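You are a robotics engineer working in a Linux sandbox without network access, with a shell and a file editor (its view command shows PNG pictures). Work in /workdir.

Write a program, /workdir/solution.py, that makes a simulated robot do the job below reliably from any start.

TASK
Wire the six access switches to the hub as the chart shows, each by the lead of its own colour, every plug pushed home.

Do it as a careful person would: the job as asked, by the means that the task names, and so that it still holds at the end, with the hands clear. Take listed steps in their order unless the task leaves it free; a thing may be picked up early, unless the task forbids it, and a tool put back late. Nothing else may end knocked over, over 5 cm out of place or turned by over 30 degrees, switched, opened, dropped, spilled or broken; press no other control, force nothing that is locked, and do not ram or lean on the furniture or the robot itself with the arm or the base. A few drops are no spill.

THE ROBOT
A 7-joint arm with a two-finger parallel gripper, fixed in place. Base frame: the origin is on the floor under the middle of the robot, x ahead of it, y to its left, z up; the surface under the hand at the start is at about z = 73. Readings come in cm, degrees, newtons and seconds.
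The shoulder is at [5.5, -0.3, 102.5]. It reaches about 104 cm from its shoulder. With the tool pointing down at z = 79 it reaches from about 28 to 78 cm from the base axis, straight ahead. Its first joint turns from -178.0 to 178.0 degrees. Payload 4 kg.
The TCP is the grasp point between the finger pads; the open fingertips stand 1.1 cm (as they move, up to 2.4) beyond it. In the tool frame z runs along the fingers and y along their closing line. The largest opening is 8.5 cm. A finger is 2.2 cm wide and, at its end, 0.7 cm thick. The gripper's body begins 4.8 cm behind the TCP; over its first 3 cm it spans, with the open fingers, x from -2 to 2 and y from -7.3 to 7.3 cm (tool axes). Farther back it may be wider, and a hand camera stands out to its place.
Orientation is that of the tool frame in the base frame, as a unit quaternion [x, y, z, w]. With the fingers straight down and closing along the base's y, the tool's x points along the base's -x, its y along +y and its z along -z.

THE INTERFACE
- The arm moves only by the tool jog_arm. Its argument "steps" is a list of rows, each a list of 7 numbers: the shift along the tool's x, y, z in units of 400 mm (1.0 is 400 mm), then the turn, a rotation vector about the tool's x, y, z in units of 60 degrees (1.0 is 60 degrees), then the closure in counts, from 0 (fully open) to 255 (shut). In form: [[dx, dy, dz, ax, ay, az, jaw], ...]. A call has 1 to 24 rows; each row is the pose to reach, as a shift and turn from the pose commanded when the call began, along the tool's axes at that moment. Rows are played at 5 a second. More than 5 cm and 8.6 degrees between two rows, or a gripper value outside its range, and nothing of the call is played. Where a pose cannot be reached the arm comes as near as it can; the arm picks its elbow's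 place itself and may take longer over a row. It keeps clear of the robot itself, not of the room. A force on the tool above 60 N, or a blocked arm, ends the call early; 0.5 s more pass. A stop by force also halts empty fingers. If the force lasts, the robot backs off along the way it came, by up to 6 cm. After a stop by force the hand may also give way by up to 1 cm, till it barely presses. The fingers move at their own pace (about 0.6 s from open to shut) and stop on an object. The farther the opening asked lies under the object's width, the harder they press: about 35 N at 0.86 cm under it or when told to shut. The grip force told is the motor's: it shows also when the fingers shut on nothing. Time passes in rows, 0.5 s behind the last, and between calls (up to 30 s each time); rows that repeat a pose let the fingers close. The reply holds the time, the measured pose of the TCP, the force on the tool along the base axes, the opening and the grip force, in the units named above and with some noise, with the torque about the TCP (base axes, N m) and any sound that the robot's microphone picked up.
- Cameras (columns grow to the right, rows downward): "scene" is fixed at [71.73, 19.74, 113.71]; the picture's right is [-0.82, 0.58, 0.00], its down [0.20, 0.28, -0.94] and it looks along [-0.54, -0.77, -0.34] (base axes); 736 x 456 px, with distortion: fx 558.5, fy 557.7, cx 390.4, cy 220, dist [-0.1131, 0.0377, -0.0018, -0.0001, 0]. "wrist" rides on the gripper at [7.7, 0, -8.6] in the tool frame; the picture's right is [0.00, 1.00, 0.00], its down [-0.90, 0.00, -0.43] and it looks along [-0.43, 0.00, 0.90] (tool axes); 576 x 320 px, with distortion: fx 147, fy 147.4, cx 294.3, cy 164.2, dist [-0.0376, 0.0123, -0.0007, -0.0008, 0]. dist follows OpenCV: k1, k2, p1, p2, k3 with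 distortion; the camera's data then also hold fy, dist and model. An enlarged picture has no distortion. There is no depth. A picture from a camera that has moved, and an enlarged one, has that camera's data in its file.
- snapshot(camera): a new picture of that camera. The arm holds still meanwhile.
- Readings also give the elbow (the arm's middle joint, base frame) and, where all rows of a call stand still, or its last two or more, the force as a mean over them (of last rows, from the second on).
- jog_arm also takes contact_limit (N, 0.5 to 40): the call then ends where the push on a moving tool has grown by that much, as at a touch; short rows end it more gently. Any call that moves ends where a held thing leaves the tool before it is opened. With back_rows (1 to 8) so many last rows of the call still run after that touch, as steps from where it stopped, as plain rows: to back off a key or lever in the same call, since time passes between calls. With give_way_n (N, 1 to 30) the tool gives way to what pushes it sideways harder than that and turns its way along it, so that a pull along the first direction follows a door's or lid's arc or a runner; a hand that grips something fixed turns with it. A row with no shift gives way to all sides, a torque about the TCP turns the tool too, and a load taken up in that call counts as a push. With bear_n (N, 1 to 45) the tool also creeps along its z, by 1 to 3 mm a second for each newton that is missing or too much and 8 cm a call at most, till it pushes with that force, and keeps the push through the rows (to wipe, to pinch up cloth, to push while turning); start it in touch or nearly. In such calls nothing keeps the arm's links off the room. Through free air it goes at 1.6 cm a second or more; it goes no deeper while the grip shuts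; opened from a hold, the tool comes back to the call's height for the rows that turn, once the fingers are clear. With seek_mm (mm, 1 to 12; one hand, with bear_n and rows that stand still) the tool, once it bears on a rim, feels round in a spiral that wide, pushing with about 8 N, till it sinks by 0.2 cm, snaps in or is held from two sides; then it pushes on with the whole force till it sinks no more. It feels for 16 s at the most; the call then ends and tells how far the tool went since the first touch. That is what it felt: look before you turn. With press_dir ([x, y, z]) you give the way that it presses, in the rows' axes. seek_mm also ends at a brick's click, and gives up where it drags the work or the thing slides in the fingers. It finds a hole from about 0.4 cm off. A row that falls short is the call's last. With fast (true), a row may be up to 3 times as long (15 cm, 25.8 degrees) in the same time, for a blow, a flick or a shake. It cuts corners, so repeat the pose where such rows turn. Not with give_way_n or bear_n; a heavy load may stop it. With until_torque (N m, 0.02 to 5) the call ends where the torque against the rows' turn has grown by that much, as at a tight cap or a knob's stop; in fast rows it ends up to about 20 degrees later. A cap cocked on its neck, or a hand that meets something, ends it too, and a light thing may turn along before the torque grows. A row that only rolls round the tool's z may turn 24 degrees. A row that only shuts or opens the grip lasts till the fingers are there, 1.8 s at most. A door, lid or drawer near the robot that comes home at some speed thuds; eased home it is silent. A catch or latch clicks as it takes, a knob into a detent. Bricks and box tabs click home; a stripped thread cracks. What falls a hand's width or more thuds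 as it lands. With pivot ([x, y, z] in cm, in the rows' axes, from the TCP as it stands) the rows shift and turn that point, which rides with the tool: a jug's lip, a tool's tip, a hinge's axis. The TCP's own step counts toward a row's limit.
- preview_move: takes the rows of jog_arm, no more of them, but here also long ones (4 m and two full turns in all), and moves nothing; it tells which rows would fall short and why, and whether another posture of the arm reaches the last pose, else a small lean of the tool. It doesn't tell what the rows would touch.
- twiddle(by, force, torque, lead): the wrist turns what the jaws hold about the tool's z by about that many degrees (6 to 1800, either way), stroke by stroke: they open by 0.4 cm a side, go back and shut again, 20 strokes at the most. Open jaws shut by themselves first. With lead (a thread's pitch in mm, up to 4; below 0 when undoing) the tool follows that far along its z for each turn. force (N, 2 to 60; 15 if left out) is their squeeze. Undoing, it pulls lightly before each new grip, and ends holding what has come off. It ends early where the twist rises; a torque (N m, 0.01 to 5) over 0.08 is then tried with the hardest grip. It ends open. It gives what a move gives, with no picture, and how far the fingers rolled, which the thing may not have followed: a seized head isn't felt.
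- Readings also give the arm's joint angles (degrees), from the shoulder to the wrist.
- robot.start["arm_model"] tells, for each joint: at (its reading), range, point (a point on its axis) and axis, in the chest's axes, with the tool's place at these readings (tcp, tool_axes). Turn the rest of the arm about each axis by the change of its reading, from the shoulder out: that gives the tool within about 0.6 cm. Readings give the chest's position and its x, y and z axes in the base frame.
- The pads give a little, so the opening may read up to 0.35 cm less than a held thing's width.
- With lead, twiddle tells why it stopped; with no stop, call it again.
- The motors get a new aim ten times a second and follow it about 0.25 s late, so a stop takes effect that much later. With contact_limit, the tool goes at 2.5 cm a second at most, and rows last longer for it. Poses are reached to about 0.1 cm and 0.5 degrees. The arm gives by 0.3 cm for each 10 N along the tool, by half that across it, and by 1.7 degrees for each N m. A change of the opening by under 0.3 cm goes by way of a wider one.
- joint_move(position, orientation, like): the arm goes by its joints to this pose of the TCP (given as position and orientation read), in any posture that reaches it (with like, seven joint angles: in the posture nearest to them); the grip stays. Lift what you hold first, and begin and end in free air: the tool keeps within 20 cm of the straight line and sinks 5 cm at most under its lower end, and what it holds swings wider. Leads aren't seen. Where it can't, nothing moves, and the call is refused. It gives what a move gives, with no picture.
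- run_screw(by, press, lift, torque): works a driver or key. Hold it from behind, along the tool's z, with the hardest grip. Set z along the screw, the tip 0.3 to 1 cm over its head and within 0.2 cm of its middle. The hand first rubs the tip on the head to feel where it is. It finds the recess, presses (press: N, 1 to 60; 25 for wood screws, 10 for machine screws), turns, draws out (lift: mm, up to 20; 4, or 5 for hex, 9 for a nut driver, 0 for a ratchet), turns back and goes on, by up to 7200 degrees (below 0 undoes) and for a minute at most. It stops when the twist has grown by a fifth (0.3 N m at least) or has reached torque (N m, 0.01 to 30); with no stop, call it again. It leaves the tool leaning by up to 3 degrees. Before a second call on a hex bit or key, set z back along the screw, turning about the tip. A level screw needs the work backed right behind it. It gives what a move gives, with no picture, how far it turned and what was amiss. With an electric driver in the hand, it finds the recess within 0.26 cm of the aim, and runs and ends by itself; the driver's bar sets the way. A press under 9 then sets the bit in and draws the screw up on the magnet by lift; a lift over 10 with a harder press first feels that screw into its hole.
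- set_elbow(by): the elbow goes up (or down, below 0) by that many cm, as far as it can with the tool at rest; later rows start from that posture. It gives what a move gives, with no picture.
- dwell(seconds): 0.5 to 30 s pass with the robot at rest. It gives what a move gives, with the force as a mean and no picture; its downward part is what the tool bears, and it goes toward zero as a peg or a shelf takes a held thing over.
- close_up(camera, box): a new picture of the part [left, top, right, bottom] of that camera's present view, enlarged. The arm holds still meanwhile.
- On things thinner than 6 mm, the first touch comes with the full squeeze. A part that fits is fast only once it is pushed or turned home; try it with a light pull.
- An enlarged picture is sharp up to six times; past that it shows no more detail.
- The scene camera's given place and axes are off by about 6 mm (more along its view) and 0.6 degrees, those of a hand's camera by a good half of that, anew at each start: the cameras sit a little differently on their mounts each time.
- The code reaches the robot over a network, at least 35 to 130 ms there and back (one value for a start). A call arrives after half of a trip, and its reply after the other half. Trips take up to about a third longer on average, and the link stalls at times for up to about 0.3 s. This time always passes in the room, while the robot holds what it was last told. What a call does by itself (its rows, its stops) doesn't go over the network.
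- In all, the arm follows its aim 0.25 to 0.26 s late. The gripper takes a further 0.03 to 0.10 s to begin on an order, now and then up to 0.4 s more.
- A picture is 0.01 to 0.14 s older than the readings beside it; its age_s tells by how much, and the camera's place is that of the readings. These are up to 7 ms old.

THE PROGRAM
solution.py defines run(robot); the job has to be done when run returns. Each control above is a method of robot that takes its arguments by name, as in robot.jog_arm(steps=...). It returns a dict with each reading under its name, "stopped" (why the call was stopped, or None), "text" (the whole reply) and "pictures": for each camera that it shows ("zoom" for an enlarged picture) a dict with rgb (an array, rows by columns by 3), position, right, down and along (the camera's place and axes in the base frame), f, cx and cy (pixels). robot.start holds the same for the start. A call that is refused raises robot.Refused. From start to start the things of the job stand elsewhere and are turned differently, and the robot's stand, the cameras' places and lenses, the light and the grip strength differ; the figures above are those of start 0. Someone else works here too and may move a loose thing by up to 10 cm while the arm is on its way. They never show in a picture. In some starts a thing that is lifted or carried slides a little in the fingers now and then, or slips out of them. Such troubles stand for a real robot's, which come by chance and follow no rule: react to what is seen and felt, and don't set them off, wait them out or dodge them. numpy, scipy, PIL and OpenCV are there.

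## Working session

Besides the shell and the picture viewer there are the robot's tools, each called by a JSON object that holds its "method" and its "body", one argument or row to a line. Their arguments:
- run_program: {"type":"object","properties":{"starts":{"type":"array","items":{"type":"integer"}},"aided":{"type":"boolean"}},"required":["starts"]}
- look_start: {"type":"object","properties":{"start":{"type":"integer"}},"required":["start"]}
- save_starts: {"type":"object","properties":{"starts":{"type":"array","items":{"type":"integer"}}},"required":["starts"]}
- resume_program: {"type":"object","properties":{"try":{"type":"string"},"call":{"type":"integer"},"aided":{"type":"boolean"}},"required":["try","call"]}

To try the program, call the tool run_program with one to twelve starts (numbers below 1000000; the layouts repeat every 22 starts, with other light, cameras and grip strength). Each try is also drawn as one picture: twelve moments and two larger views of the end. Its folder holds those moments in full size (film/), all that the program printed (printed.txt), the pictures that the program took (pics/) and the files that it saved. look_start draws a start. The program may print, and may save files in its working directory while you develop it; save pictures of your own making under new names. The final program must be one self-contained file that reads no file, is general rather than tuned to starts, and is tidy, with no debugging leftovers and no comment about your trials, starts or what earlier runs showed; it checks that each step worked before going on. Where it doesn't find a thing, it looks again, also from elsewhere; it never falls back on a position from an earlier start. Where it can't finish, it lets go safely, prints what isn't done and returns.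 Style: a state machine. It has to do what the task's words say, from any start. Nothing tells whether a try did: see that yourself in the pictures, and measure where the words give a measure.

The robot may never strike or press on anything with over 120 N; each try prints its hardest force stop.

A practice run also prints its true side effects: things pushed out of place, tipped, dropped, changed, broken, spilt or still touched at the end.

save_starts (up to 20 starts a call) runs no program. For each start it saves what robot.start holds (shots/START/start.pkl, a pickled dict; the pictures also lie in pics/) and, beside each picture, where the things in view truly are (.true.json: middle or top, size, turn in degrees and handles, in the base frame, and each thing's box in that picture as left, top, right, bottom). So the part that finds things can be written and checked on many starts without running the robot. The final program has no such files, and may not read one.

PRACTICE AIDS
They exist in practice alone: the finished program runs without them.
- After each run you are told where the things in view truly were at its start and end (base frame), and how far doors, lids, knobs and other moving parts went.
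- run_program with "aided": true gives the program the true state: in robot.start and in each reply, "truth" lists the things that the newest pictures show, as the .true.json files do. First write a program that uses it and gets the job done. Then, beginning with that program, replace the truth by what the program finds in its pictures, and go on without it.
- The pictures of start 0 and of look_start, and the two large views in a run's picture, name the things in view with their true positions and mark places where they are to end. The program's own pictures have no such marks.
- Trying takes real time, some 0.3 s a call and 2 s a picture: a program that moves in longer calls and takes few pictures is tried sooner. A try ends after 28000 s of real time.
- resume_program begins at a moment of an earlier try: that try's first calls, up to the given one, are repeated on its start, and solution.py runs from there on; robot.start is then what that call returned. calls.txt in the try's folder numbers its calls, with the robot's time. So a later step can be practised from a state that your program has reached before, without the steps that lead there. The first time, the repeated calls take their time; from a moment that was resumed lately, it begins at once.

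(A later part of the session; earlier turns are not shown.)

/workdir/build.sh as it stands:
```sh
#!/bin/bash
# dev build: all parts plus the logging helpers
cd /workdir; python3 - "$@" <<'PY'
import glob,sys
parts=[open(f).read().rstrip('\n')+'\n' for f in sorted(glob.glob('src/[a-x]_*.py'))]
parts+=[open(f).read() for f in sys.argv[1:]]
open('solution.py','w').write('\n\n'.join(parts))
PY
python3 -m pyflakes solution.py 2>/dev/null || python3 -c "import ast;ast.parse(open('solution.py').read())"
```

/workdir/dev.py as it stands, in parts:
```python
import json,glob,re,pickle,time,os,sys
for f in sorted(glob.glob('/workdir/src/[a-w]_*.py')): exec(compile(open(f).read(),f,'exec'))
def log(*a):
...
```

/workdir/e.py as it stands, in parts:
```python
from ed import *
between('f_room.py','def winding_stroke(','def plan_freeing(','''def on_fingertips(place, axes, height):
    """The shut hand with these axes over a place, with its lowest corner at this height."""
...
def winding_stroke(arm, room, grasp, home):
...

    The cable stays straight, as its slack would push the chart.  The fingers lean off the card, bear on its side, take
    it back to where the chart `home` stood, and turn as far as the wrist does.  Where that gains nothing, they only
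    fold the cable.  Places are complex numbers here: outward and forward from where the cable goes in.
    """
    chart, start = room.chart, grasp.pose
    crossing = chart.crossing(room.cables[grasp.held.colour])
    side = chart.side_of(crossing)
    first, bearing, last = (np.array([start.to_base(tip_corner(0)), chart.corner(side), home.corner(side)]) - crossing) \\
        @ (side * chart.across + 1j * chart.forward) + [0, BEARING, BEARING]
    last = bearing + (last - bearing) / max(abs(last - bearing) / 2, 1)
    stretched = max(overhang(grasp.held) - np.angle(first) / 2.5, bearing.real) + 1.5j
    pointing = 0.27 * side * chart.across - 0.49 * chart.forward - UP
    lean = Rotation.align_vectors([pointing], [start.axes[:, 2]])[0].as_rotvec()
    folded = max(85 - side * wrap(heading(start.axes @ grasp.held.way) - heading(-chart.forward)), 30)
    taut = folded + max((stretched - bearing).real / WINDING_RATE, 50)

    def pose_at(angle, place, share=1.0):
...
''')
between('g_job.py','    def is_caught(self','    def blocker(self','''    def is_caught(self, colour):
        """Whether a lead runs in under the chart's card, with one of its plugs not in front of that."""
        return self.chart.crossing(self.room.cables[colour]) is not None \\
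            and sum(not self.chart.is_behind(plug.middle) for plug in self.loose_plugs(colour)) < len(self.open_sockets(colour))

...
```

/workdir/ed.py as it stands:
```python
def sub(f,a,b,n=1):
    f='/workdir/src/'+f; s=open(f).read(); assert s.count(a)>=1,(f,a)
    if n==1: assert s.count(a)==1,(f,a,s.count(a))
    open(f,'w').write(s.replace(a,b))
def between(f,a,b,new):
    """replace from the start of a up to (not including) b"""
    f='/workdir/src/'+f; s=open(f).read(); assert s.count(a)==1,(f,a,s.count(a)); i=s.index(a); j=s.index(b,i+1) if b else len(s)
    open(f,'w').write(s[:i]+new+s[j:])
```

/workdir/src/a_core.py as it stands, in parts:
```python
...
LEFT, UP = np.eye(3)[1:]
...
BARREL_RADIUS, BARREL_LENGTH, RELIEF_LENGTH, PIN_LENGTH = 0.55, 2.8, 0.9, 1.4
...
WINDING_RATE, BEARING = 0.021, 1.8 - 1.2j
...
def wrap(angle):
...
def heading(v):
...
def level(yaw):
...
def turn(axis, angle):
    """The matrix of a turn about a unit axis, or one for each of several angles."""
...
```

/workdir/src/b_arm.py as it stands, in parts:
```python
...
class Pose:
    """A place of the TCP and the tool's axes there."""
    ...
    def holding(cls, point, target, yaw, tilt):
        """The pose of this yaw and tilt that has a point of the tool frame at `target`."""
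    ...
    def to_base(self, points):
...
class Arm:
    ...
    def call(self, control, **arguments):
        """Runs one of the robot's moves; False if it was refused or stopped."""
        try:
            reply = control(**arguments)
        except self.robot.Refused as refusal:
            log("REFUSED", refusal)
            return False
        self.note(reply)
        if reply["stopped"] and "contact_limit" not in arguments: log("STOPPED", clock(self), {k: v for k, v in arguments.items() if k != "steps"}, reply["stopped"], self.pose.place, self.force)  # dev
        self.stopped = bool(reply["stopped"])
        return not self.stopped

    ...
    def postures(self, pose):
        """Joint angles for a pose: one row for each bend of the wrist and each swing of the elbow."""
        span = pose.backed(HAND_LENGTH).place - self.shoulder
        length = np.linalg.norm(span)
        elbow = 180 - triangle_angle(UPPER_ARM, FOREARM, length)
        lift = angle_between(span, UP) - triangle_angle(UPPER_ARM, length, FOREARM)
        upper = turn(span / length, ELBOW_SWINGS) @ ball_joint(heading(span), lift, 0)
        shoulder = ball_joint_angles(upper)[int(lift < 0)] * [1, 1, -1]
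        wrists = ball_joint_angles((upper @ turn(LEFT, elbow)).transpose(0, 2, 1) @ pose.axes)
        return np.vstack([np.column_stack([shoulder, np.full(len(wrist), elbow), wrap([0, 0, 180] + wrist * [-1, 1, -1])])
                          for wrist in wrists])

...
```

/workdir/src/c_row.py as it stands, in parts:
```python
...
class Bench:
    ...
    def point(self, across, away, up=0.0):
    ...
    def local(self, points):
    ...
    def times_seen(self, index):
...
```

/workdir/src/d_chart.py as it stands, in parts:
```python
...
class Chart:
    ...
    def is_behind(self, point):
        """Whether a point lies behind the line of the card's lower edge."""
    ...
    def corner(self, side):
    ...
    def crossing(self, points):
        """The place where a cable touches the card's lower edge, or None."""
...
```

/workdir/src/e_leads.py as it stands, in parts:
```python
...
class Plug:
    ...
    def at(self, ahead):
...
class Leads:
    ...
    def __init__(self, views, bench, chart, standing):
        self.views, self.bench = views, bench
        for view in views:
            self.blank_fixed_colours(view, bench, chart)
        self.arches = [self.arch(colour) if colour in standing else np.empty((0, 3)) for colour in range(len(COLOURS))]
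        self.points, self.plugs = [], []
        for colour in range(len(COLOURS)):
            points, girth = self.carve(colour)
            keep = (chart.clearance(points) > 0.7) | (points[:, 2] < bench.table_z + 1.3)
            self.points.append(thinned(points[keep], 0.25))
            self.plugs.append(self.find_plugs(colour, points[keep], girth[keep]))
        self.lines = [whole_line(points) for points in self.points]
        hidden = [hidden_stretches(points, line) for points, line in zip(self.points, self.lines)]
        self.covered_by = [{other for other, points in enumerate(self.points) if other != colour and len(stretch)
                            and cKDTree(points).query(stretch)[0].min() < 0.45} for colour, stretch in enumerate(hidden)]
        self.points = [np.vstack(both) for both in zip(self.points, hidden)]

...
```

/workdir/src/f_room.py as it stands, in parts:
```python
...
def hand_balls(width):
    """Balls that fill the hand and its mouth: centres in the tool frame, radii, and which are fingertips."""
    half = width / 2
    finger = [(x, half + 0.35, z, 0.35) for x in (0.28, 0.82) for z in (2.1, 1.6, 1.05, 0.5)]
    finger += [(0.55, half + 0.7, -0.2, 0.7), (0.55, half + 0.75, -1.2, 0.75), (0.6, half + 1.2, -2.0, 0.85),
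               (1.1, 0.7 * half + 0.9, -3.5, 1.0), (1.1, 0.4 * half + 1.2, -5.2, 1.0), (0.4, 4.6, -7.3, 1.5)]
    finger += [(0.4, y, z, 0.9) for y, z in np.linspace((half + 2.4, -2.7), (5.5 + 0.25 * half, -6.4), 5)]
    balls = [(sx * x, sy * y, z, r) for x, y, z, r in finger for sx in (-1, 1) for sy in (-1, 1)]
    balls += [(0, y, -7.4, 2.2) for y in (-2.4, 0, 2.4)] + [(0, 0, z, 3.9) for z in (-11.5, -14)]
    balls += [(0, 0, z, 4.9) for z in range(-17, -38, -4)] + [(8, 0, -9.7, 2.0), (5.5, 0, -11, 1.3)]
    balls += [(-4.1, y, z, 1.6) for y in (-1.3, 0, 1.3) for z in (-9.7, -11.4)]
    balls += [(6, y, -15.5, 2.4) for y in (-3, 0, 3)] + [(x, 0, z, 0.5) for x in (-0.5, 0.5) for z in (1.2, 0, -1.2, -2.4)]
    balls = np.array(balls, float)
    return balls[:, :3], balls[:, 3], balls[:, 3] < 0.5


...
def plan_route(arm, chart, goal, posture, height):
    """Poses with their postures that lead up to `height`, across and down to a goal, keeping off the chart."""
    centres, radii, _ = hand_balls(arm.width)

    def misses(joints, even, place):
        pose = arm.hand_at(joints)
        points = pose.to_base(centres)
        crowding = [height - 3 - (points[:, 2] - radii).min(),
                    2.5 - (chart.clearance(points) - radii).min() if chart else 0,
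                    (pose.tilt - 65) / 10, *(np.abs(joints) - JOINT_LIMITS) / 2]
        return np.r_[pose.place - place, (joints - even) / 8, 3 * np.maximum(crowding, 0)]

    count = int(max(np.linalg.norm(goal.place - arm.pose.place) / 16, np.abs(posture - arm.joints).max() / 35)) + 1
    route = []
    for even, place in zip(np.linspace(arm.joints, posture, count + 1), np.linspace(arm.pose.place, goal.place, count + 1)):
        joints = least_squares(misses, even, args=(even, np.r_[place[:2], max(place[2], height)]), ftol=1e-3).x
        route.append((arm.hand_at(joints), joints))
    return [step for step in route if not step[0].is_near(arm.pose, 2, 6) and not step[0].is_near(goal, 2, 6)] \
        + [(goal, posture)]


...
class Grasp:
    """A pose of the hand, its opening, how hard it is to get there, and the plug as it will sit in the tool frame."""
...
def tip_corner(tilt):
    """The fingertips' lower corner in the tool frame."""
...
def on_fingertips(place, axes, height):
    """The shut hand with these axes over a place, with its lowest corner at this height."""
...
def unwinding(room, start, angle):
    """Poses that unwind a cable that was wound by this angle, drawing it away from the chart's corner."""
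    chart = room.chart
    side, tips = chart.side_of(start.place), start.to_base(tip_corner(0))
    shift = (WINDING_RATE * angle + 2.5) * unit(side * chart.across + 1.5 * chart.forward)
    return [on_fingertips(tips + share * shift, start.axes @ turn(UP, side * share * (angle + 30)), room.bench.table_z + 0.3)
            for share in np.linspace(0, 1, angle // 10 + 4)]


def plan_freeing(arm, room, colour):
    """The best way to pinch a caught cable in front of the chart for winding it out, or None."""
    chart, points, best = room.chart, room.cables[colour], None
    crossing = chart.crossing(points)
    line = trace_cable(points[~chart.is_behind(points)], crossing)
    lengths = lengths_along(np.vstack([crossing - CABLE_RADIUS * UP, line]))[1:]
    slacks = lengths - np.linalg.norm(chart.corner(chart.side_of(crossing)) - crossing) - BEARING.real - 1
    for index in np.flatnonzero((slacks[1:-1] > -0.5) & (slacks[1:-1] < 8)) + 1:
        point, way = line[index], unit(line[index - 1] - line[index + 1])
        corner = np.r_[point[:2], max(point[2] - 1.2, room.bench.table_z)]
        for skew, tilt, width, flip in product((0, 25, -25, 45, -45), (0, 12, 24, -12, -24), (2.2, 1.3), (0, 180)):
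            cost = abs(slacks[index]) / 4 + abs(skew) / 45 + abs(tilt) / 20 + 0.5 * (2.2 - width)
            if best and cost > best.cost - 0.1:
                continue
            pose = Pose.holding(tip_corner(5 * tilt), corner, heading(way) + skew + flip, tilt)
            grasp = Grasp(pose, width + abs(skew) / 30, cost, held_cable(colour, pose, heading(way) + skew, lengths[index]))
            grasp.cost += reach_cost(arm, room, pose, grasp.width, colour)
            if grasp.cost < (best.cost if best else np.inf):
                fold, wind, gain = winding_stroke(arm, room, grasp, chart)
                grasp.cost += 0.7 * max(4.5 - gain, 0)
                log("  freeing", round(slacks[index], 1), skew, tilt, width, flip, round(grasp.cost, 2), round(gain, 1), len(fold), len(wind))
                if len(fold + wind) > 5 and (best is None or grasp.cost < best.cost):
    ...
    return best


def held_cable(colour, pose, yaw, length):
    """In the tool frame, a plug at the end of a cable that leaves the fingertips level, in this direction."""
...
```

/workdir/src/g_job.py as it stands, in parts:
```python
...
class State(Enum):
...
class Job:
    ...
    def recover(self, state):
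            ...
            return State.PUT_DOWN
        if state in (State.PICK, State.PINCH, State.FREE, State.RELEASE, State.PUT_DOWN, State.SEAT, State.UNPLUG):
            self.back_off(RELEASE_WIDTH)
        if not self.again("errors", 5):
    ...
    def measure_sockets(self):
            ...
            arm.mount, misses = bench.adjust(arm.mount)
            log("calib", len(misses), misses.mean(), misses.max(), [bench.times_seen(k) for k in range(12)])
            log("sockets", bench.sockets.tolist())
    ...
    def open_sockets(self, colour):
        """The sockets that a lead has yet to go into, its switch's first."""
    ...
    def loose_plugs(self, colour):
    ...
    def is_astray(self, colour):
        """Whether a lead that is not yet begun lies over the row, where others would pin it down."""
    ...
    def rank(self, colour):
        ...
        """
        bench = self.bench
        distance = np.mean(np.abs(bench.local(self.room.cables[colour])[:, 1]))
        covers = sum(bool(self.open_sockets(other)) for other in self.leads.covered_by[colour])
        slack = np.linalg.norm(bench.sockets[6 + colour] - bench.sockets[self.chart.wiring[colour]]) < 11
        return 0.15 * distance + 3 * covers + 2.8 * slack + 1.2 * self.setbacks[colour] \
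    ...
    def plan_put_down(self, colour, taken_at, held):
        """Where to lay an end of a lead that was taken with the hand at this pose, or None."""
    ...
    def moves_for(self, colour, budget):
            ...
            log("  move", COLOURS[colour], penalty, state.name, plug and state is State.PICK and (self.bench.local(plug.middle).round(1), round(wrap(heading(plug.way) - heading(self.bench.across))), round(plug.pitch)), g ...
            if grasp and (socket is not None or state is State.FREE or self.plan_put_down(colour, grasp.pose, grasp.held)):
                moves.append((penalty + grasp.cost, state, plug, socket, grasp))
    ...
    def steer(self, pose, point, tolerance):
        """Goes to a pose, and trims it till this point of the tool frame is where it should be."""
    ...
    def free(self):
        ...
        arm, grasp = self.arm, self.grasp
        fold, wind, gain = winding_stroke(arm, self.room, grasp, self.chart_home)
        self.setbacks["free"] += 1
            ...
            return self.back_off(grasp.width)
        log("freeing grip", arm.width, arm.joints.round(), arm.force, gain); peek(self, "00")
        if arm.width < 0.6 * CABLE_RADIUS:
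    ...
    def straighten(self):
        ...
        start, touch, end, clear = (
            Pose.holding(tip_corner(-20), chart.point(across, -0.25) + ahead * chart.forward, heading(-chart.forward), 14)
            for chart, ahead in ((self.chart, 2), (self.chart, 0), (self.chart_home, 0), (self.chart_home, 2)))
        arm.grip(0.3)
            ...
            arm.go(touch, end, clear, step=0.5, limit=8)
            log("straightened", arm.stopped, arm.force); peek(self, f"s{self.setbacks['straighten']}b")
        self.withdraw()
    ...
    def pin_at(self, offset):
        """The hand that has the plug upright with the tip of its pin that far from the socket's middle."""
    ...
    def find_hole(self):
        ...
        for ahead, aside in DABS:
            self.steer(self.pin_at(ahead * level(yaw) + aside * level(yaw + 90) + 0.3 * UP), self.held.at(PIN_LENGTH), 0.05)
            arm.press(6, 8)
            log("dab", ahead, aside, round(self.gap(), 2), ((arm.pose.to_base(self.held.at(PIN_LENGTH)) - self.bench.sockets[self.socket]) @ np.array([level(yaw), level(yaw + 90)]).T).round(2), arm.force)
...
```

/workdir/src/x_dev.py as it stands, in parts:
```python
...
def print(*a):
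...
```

{"method": "resume_program", "body": {
  "try": "037_start40",
  "call": 668
}}

```text
start 40: the program ran to its end; ended at 847 s after 10 calls; force stops 0; side effects: none; picture: runs/041_start40/film.png
truly, at the start (base frame, cm): red lead middle [51.0, -10.1, 73.3]; red plug middle [51.9, 13.2, 73.5], turned 161.0 degrees; red plug middle [50.4, -33.4, 73.5], turned 132.0 degrees; yellow lead middle [62.6, -24.9, 73.4]; yellow plug middle [60.6, -1.7, 73.5], turned 6.0 degrees; yellow plug middle [65.0, -47.8, 73.6], turned 178.0 degrees; green lead middle [43.1, -24.2, 73.3]; green plug middle [41.8, -0.9, 73.5], turned 16.0 degrees; green plug middle [44.4, -47.5, 73.5], turned 165.0 degrees; blue lead middle [57.0, -29.8, 73.3]; blue plug middle [52.4, -7.2, 73.5], turned 135.0 degrees; blue plug middle [59.4, -52.5, 73.5], turned -9.0 degrees; orange lead middle [47.5, -14.5, 73.3]; orange plug middle [47.8, 8.9, 73.5], turned 38.0 degrees; orange plug middle [47.2, -37.8, 73.5], turned 173.0 degrees; purple lead middle [58.5, -21.4, 73.4]
truly, at the end (base frame, cm): red lead middle [41.2, -5.6, 82.9]; red plug middle [37.5, 9.0, 76.2], turned -177.0 degrees; red plug middle [35.0, -16.9, 76.8], turned 43.0 degrees; yellow lead middle [62.6, -24.9, 73.4]; yellow plug middle [60.6, -1.7, 73.5], turned 6.0 degrees; yellow plug middle [65.0, -47.8, 73.6], turned 178.0 degrees; green lead middle [38.6, -22.2, 77.8]; green plug middle [37.5, -6.0, 76.2], turned -178.0 degrees; green plug middle [44.6, -43.2, 73.6], turned 12.0 degrees; blue lead middle [31.5, -27.9, 86.5]; blue plug middle [35.0, -20.3, 76.8], turned 133.0 degrees; blue plug middle [37.5, -38.0, 76.2], turned 11.0 degrees; orange lead middle [30.4, -37.1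, 85.6]; orange plug middle [35.0, -30.5, 76.8], turned 126.0 degrees; orange plug middle [37.5, -45.5, 76.2], turned 21.0 degrees; purple lead middle [32.3, -39.0, 85.5]
```

```bash
cd /workdir; tail -n +5 runs/041_start40/log.txt | cut -c1-200
```

```text
SNAGGED [-16.382   8.098  16.817] 1.9 [-1.5  3.4 -3.4]
end [-16.312   8.048  26.157] [ 0.3 -0.1  1.3]
```

```bash
cd /workdir && cat src/c_row.py; sed -n 1,60p src/e_leads.py; python3 -m pyflakes --version; python3 -m pycodestyle --version
```

```text
# ---------------------------------------------------------------- the switches and the hub

def find_caps(view, table_z):
    """The switches' caps in a picture: {colour index: centre}."""
    sheet = Sheet.around([0, 0, table_z + CAP_HEIGHT], 90, 0.3)
    flat = view.sample(sheet.grid())
    labels = colour_labels(flat)
    brightness = flat.max(2)
    around = np.radians(np.arange(0, 360, 10))
    caps = {}
    for colour in range(len(COLOURS)):
        mask = cv2.morphologyEx((labels == colour).astype(np.uint8), cv2.MORPH_CLOSE, disc(4))
        mask = cv2.morphologyEx(binary_fill_holes(mask).astype(np.uint8), cv2.MORPH_OPEN, disc(5))
        best = 0.0
        for contour in cv2.findContours(mask, cv2.RETR_EXTERNAL, cv2.CHAIN_APPROX_NONE)[0]:
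            (col, row), sides, _ = cv2.minAreaRect(contour)
            short, long = sorted(np.multiply(sides, sheet.step))
            if not (1.4 * CAP_RADIUS < short < 2.5 * CAP_RADIUS and long < 3.2 * CAP_RADIUS):
                continue
            reach = np.linspace(1.15, 1.5, 4)[:, None] * CAP_RADIUS / sheet.step
            rim = map_coordinates(brightness, [row + reach * np.sin(around), col + reach * np.cos(around)], order=0)
            dark = np.mean(((rim > 0) & (rim < 0.5 * brightness[int(row), int(col)] + 15)).any(0))
            if dark > max(best, 0.25):
                best, caps[colour] = dark, sheet.point(col, row)
    return in_line(caps)


def in_line(points):
    """The largest subset of a dict of points that lies in one row."""
    best = {}
    for a in points.values():
        for b in points.values():
            if 5 < np.linalg.norm(b - a) < 75:
                normal = np.cross(UP, unit(b - a))
                row = {k: p for k, p in points.items()
                       if abs((p - a) @ normal) < 4 and np.linalg.norm(p - (a + b) / 2) < 70}
                best = max(best, row, key=len)
    return best


def socket_contrast(flat, colour):
    """What stands out at a socket: darkness on the hub (colour None), colourfulness on a switch."""
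    flat = flat.astype(np.float32)
    if colour is None:
        return -flat.mean(2)
    return flat.max(2) - flat.min(2)


def socket_response(view, sheet, colour):
    """How much each place of the sheet looks like the middle of a socket."""
    grid = sheet.grid()
    flat = view.sample(grid)
    outer, inner = (HUB_DISC, -1.0) if colour is None else (RING_OUTER, RING_INNER)
    half = int(round((outer + 0.3) / sheet.step))
    radius = np.hypot(*np.mgrid[-half:half + 1, -half:half + 1]) * sheet.step
    pattern = np.clip(np.minimum(outer - radius, radius - inner) / sheet.step, -1, 1).astype(np.float32)
    contrast = socket_contrast(flat, colour)
    response = np.pad(cv2.matchTemplate(contrast, pattern, cv2.TM_CCOEFF_NORMED), half)
    response[cv2.erode(view.sees(grid).astype(np.uint8), disc(half)) == 0] = 0
    if colour is not None:
        own = cv2.blur((colour_labels(flat) == colour).astype(np.float32), (2 * half, 2 * half))
        response[own < 0.08] = 0
    return response, contrast


def find_socket(view, guess, colour, search):
    """The middle of the socket near `guess`, on the level of `guess`, or None."""
    sheet = Sheet.around(guess, search + 1.3, 0.04)
    response, contrast = socket_response(view, sheet, colour)
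    row, col = np.unravel_index(response.argmax(), response.shape)
    if response[row, col] < 0.45:
        return None
    middle = np.array([col, row], float)
    spokes = np.array([level(yaw)[:2] for yaw in np.arange(0, 360, 7.5)])
    radii = ((HUB_DISC if colour is None else RING_OUTER) + np.arange(-0.2, 0.201, 0.01)) / sheet.step
    design = np.column_stack([spokes, np.ones(len(spokes))])
    for _ in range(2):
        places = middle + spokes[:, None] * radii[:, None]
        drop = np.maximum(-np.diff(map_coordinates(contrast, [places[..., 1], places[..., 0]], order=1)), 0) ** 3
        edge = drop @ (radii[1:] + radii[:-1]) / 2 / (drop.sum(1) + 1e-9)
        fit = least_squares(lambda x: design @ x - edge, [0, 0, radii.mean()], loss="cauchy", f_scale=0.3)
        middle += fit.x[:2]
    return sheet.point(*middle) if np.mean(np.abs(fit.fun) < 0.6) > 0.6 else None


def find_hub(view, middle, across):
    """Rough places of the six hub sockets, in order along `across`, or None."""
    best, sockets = 0.4, None
    for skew in (-3, -1.5, 0, 1.5, 3):
        axis = turn(UP, skew) @ across
        sheet = Sheet(middle, axis, np.cross(UP, axis), (-16, 16), (-6, 6), HUB_PITCH / 35)
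        response = cv2.dilate(socket_response(view, sheet, None)[0], np.ones((3, 7), np.uint8))
        width = response.shape[1] - 5 * 35
        total = np.mean([response[:, 35 * k:35 * k + width] for k in range(6)], 0)
        row, col = np.unravel_index(cv2.blur(total, (5, 3)).argmax(), total.shape)
        if total[row, col] > best:
            best, sockets = total[row, col], sheet.point(col + 35 * np.arange(6), np.full(6, row))
    return sockets


class Bench:
    """The sockets: 0 to 5 are the hub's, in the order of their numbers; 6 to 11 the switches', by colour."""

    def __init__(self, sockets):
        self.sockets = np.array(sockets, float)
        self.sightings = []

    @property
    def caps(self):
        return self.sockets[6:] - CAP_TO_SOCKET * self.away + (CAP_HEIGHT - BLOCK_HEIGHT) * UP

    @property
    def table_z(self):
        return self.sockets[0, 2] - HUB_HEIGHT

    @property
    def across(self):
        return unit(self.sockets[5] - self.sockets[0])

    @property
    def away(self):
        return np.cross(UP, self.across)

    @property
    def origin(self):
        return self.sockets[:6].mean(0) - HUB_HEIGHT * UP

    def point(self, across, away, up=0.0):
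        return self.origin + across * self.across + away * self.away + up * UP

    def local(self, points):
        return (np.asarray(points) - self.origin) @ np.column_stack([self.across, self.away, UP])

    def groups(self):
        """The sockets' indices from left to right: those of the left switches, of the hub, of the right switches."""
        return np.split(np.argsort(self.local(self.sockets)[:, 0]), [3, 9])

    def times_seen(self, index):
        return sum(seen == index for seen, _, _ in self.sightings)

    def look(self, view, search):
        """Notes every socket that this picture shows well."""
        for index, socket in enumerate(self.sockets):
            if view.sees(socket, 15) and view.scale(socket) > 8 and unit(view.place - socket)[2] > 0.55:
                found = find_socket(view, socket, None if index < 6 else index - 6, search)
                if found is not None:
                    self.sightings.append((index, view, view.project(found)))

    def adjust(self, mount):
        """Fits the sockets and the camera's mount to all sightings; returns the mount and the misses in cm."""
        def unpack(x):
            hub = x[6:9] + np.outer(np.arange(6) - 2.5, HUB_PITCH * level(x[9]))
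            return np.vstack([hub, np.column_stack([x[11:].reshape(6, 2), np.full(6, x[8] + x[10])])])

        def misses(x):
            sockets = unpack(x)
            for view in {view for _, view, _ in self.sightings}:
                view.correct(x[:6])
            return np.array([(view.project(sockets[i]) - pixel) / view.scale(sockets[i])
                             for i, view, pixel in self.sightings])

        step_down = BLOCK_HEIGHT - HUB_HEIGHT
        start = np.r_[mount, self.sockets[:6].mean(0), heading(self.across), step_down, self.sockets[6:, :2].ravel()]
        expected = np.r_[np.zeros(6), start[6:]]
        spread = np.r_[[0.4] * 3, [0.008] * 3, [3.0] * 4, 0.3, [3.0] * 12]
        fit = least_squares(lambda x: np.r_[misses(x).ravel() / 0.015, 0.7 * (x - expected) / spread], start,
                            loss="soft_l1", f_scale=2.0, x_scale=spread)
        self.sockets = unpack(fit.x)
        return fit.x[:6], np.linalg.norm(misses(fit.x), axis=1)
# ---------------------------------------------------------------- the leads

def outline_table(sides, ends):
    """Outline points as columns: place along the plug, radius, angle round it, and the end (1, -1) they mark."""
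    rows = [(ahead, radius, 90, 0) for places, radius in sides for ahead in places]
    rows += [(ahead, radius, arc, np.sign(ahead + 1)) for ahead, radius, arcs in ends for arc in arcs]
    return np.array([(a, r, sign * np.radians(arc), end) for a, r, arc, end in rows for sign in (-1, 1)]).T


LOOSE_OUTLINE = outline_table([(np.linspace(-0.25, -2.55, 7), 0.543)],
                              [(0.0, 0.5, (26, 38, 50)), (-BARREL_LENGTH, 0.5, (60, 66))])
HELD_OUTLINE = outline_table([((-0.12, -0.19, -0.26), 0.543), ((0.3, 0.55, 0.8, 1.05), 0.175), ((1.28,), 0.137),
                              ((-3.0,), 0.371), ((-3.25,), 0.335), ((-3.5,), 0.299)],
                             [(PIN_LENGTH, 0.04, (90,)), (0.0, 0.5, (5, 15, 26, 36, 46, 56)),
                              (-BARREL_LENGTH, 0.5, (60, 66)), (-BARREL_LENGTH - RELIEF_LENGTH, 0.265, (55, 65))])
HELD_PARTS = np.split(np.arange(HELD_OUTLINE.shape[1]), [22, 24, 36, 40])


@dataclass
class Plug:
    """`face` is the middle of the barrel's front face; `way` points along the pin."""
    colour: int
    face: np.ndarray
    way: np.ndarray
    score: float = 0.0

    def at(self, ahead):
        return self.face + np.multiply.outer(ahead, self.way)

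    @property
    def middle(self):
        return self.at(-BARREL_LENGTH / 2)

    @property
    def tail(self):
        return self.at(-BARREL_LENGTH - RELIEF_LENGTH)

    @property
    def pitch(self):
        return float(np.degrees(np.arcsin(np.clip(self.way[2], -1, 1))))

    def seen_from(self, pose):
        """This plug in the tool frame of a pose."""
        return Plug(self.colour, pose.to_tool(self.face), self.way @ pose.axes)

    def carried_to(self, pose):
        """This plug, given in the tool frame, with the hand at a pose."""
        return Plug(self.colour, pose.to_base(self.face), pose.axes @ self.way)


def chroma(rgb):
    """Pixels as complex numbers: the angle is the hue, the size the saturation."""
    return rgb @ np.exp(2j * np.pi * np.arange(3) / 3) / (rgb.max(-1) + 15.0)


def colourfulness(rgb, view, colour):
    """How strongly each pixel has the hue that this colour has in a view, whatever its brightness."""
    turned = chroma(rgb) * np.exp(-1j * np.angle(chroma(view.rgb[view.labels == colour]).sum()))
    return np.maximum(turned.real - 1.5 * np.abs(turned.imag), 0)
python3.13: No module named pyflakes
python3.13: No module named pycodestyle
```

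```bash
cd /workdir && cat > mkfinal.py <<'E'
"""Writes final.py: the parts without the development lines; reports long lines and unused names."""
import ast, glob, re, builtins
parts = [open(f).read().rstrip('\n') + '\n' for f in sorted(glob.glob('/workdir/src/[a-w]_*.py'))]
lines = []
for line in '\n\n'.join(parts).split('\n'):
    if re.search(r'(?<![\w.])(log|film|peek|keep_survey|log_hold)\(|# dev', line): continue
    lines.append(line.replace(' as refusal', ''))
text = '\n'.join(lines)
open('/workdir/final.py', 'w').write(text)
tree = ast.parse(text)
for n, line in enumerate(lines, 1):
    if len(line) > 120: print('long', n, len(line), line.strip()[:70])
    if line != line.rstrip(): print('space', n)
words = re.findall(r'\w+', text)
defs = {n.name for n in ast.walk(tree) if isinstance(n, (ast.FunctionDef, ast.ClassDef))}
defs |= {t.id for n in tree.body if isinstance(n, ast.Assign) for tt in n.targets for t in ast.walk(tt) if isinstance(t, ast.Name)}
defs |= {a.asname or a.name for n in tree.body if isinstance(n, (ast.Import, ast.ImportFrom)) for a in n.names}
defs |= {n.attr for n in ast.walk(tree) if isinstance(n, ast.Attribute) and isinstance(n.ctx, ast.Store)}
print('once', sorted(d for d in defs if words.count(d) == 1 and d.upper() not in words))
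for f in ast.walk(tree):
    if isinstance(f, ast.FunctionDef):
        stores = {n.id for n in ast.walk(f) if isinstance(n, ast.Name) and isinstance(n.ctx, ast.Store)}
        args = {a.arg for n in ast.walk(f) if isinstance(n, ast.arguments) for a in n.args + n.kwonlyargs + [x for x in (n.vararg, n.kwarg) if x]}
        loads = {n.id for n in ast.walk(f) if isinstance(n, ast.Name) and isinstance(n.ctx, ast.Load)}
        unused = (stores | args) - loads - {'_', 'self', 'cls'}
        if unused: print('unused in', f.name, unused)
known = defs | set(dir(builtins)) | {n.id for n in ast.walk(tree) if isinstance(n, ast.Name) and isinstance(n.ctx, ast.Store)} | {n.arg for n in ast.walk(tree) if isinstance(n, ast.arg)} | {'error'}
print('unknown', {n.id for n in ast.walk(tree) if isinstance(n, ast.Name)} - known, len(lines), 'lines')
E
python3 mkfinal.py
```

```text
long 332 122 return np.vstack([np.column_stack([shoulder, np.full(len(wrist), elbow
long 942 121 and cKDTree(points).query(stretch)[0].min() < 0.45} for colour, stretc
long 1087 123 balls += [(6, y, -15.5, 2.4) for y in (-3, 0, 3)] + [(x, 0, z, 0.5) fo
long 1177 124 for even, place in zip(np.linspace(arm.joints, posture, count + 1), np
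long 1287 121 first, bearing, last = (np.array([start.to_base(tip_corner(0)), chart.
long 1316 125 return [on_fingertips(tips + share * shift, start.axes @ turn(UP, side
long 1335 124 grasp = Grasp(pose, width + abs(skew) / 30, cost, held_cable(colour, p
long 1704 128 and sum(not self.chart.is_behind(plug.middle) for plug in self.loose_p
long 1787 123 return -bench.away if self.is_astray(colour) else np.sign(bench.local(
long 1804 123 if grasp and (socket is not None or state is State.FREE or self.plan_p
long 1947 122 Pose.holding(tip_corner(-20), chart.point(across, -0.25) + ahead * cha
long 1998 124 self.steer(self.pin_at(ahead * level(yaw) + aside * level(yaw + 90) + 
once ['times_seen']
unused in free {'gain'}
unknown set() 2164 lines
```

```bash
cd /workdir && python3 - <<'E'
from ed import *
sub('b_arm.py','''        return np.vstack([np.column_stack([shoulder, np.full(len(wrist), elbow), wrap([0, 0, 180] + wrist * [-1, 1, -1])])
                          for wrist in wrists])''','''        wrists = wrap([0, 0, 180] + wrists * [-1, 1, -1])
        return np.vstack([np.column_stack([shoulder, np.full(len(wrist), elbow), wrist]) for wrist in wrists])''')
sub('e_leads.py','''        self.covered_by = [{other for other, points in enumerate(self.points) if other != colour and len(stretch)
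                            and cKDTree(points).query(stretch)[0].min() < 0.45} for colour, stretch in enumerate(hidden)]''','''        self.covered_by = [{other for other, points in enumerate(self.points)
                            if other != colour and len(stretch) and cKDTree(points).query(stretch)[0].min() < 0.45}
                           for colour, stretch in enumerate(hidden)]''')
sub('f_room.py','''    balls += [(6, y, -15.5, 2.4) for y in (-3, 0, 3)] + [(x, 0, z, 0.5) for x in (-0.5, 0.5) for z in (1.2, 0, -1.2, -2.4)]''','''    balls += [(6, y, -15.5, 2.4) for y in (-3, 0, 3)]
    balls += [(x, 0, z, 0.5) for x in (-0.5, 0.5) for z in (1.2, 0, -1.2, -2.4)]''')
sub('f_room.py','''    route = []
    for even, place in zip(np.linspace(arm.joints, posture, count + 1), np.linspace(arm.pose.place, goal.place, count + 1)):
''','''    route = []
    for share in np.linspace(0, 1, count + 1):
        even, place = arm.joints + share * (posture - arm.joints), arm.pose.place + share * (goal.place - arm.pose.place)
''')
sub('f_room.py','''        even, place = arm.joints + share * (posture - arm.joints), arm.pose.place + share * (goal.place - arm.pose.place)
''','''        even = arm.joints + share * (posture - arm.joints)
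        place = arm.pose.place + share * (goal.place - arm.pose.place)
''')
sub('f_room.py','''    first, bearing, last = (np.array([start.to_base(tip_corner(0)), chart.corner(side), home.corner(side)]) - crossing) \\
        @ (side * chart.across + 1j * chart.forward) + [0, BEARING, BEARING]''','''    places = np.array([start.to_base(tip_corner(0)), chart.corner(side), home.corner(side)]) - crossing
    first, bearing, last = places @ (side * chart.across + 1j * chart.forward) + [0, BEARING, BEARING]''')
sub('f_room.py','''    return [on_fingertips(tips + share * shift, start.axes @ turn(UP, side * share * (angle + 30)), room.bench.table_z + 0.3)
            for share in np.linspace(0, 1, angle // 10 + 4)]''','''    return [on_fingertips(tips + share * shift, start.axes @ turn(UP, side * share * (angle + 30)),
                          room.bench.table_z + 0.3) for share in np.linspace(0, 1, angle // 10 + 4)]''')
sub('f_room.py','''            grasp = Grasp(pose, width + abs(skew) / 30, cost, held_cable(colour, pose, heading(way) + skew, lengths[index]))
''','''            held = held_cable(colour, pose, heading(way) + skew, lengths[index])
            grasp = Grasp(pose, width + abs(skew) / 30, cost, held)
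''')
sub('g_job.py','''        return self.chart.crossing(self.room.cables[colour]) is not None \\
            and sum(not self.chart.is_behind(plug.middle) for plug in self.loose_plugs(colour)) < len(self.open_sockets(colour))''','''        in_front = sum(not self.chart.is_behind(plug.middle) for plug in self.loose_plugs(colour))
        return in_front < len(self.open_sockets(colour)) and self.chart.crossing(self.room.cables[colour]) is not None''')
sub('g_job.py','''        bench = self.bench
        return -bench.away if self.is_astray(colour) else np.sign(bench.local(bench.sockets[6 + colour])[0]) * bench.across''','''        bench = self.bench
        if self.is_astray(colour):
            return -bench.away
        return np.sign(bench.local(bench.sockets[6 + colour])[0]) * bench.across''')
sub('g_job.py','''            if grasp and (socket is not None or state is State.FREE or self.plan_put_down(colour, grasp.pose, grasp.held)):''','''            is_shift = socket is None and state is not State.FREE
            if grasp and not (is_shift and self.plan_put_down(colour, grasp.pose, grasp.held) is None):''')
sub('g_job.py','''            Pose.holding(tip_corner(-20), chart.point(across, -0.25) + ahead * chart.forward, heading(-chart.forward), 14)
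''','''            Pose.holding(tip_corner(-20), chart.point(across, -0.25) + gap * chart.forward, heading(-chart.forward), 14)
''')
sub('g_job.py','for chart, ahead in ((self.chart, 2)','for chart, gap in ((self.chart, 2)')
sub('g_job.py','''            self.steer(self.pin_at(ahead * level(yaw) + aside * level(yaw + 90) + 0.3 * UP), self.held.at(PIN_LENGTH), 0.05)
''','''            offset = ahead * level(yaw) + aside * level(yaw + 90)
            self.steer(self.pin_at(offset + 0.3 * UP), self.held.at(PIN_LENGTH), 0.05)
''')
sub('g_job.py','fold, wind, gain = winding_stroke','fold, wind, _ = winding_stroke')
sub('g_job.py','arm.force, gain); peek','arm.force); peek')
sub('c_row.py','''    def times_seen(self, index):
        return sum(seen == index for seen, _, _ in self.sightings)

''','')
sub('g_job.py',', [bench.times_seen(k) for k in range(12)])',', np.bincount([s[0] for s in bench.sightings]))')
sub('g_job.py','''        if state in (State.PICK, State.PINCH, State.FREE, State.RELEASE, State.PUT_DOWN, State.SEAT, State.UNPLUG):
''','''        if state in (State.PICK, State.PINCH, State.FREE, State.STRAIGHTEN, State.RELEASE, State.PUT_DOWN, State.SEAT,
                     State.UNPLUG):
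''')
E
python3 mkfinal.py; python3 t12.py 037_start40:12 037_start46:16 037_start46:25 037_start22:5 2>&1 | grep -v "^  freeing" | cut -c1-170
```

```text
once []
unknown set() 2171 lines
== 037_start40:12 leads 1.4 {}
astray [] [6, 9, 25, 38, 7, 7]
  rank green 22.0 set()
  move green 0.0 PICK (array([-20.7,   6.9,   0.5]), -173, 0) (2.5, 0.1, -2.3)
  rank yellow 22.1 set()
chosen PICK green [-18.9   7.1   2.4] to 9 cost 0.1 tilt 50
0.1
route 0.08 9 [-64.  59. -48. 102.  -2.  60. 121.]
berth 0.06 0
     [-19.   7.  15.] [-66.  55. -52. 101.  -5.  64. 121.] 97 51
     [-18.   7.  16.] [-53.  46. -42.  96.  -3.  72.  95.] 86 40
     [-17.   7.  16.] [-34.  40. -27.  91.   1.  78.  62.] 55 31
     [-17.   7.  16.] [-18.  42. -13.  86.   3.  85.  31.] 22 32
     [-16.   7.  15.] [-6. 46.  0. 82.  4. 90.  4.] 0 38
     [-16.   7.   9.] [-6. 53. -0. 82.  4. 85.  4.] 0 40
== 037_start46:16 leads 1.3 {'green': ['orange', 'yellow']}
astray ['green'] [22, 20, 38, 37, 11, 17]
  rank green 4.6 {1, 2}
  move green 2.5 PICK (array([-27.4,   4.4,   0.5]), -179, 0) (2.3, 2.12, -2.3)
  move green 3 PINCH False (2.2, 1.43, 3.6)
  rank yellow 22.1 set()
chosen PINCH green [-19.    4.3   2.6] to None cost 1.43 tilt 25
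1.3
route 0.07 8 [-97.  42. -30. 101.  -4.  52. 116.]
virtual [-31.4   14.     0.55] lay 0.4 (array([-23.102,  14.   ,   2.79 ]), -180.0)
== 037_start46:25 leads 1.4 {'orange': ['blue'], 'blue': ['green'], 'purple': ['red', 'orange']}
astray [] [16, 14, 39, 10, 35, 23]
  rank yellow 22.1 set()
  move yellow 15 FREE None (2.2, 6.0, 9.3)
chosen FREE yellow [ 3.6 26.8  2.6] to None cost 6.0 tilt 24
4.4
== 037_start22:5 leads 1.4 {}
astray [] [43, 10, 44, 44, 10, 44]
  rank red 20.5 set()
  move red 0.0 PICK (array([-27.4,  17.3,   0.5]), 180, 0) (2.5, 0.07, -2.3)
  rank purple 21.7 set()
  rank yellow 21.9 set()
  rank green 22.7 set()
chosen PICK red [-25.6  17.3   2.4] to 6 cost 0.07 tilt 50
0.1
route 0.08 8 [-74.  63. -23.  68. -30.  69. 121.]
berth 0.07 -30
     [-26.  17.  15.] [-75.  59. -24.  69. -30.  72. 121.] 91 51
     [-27.  15.  16.] [-70.  56. -20.  66. -27.  77.  94.] 79 46
     [-27.  13.  17.] [-63.  53. -14.  64. -23.  83.  64.] 57 39
     [-28.  11.  17.] [-56.  53.  -9.  62. -20.  88.  33.] 22 35
     [-29.   9.  16.] [-51.  55.  -4.  59. -19.  95.   2.] -10 36
     [-30.   7.  15.] [-47.  57.  -1.  58. -19.  99. -25.] -29 39
     [-30.   7.   9.] [-46.  63.  -0.  58. -18.  96. -25.] -30 40
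```

```bash
cd /workdir && ./build.sh && mkdir -p old/v9 && cp src/*.py old/v9/
```

```text
(no output)
```

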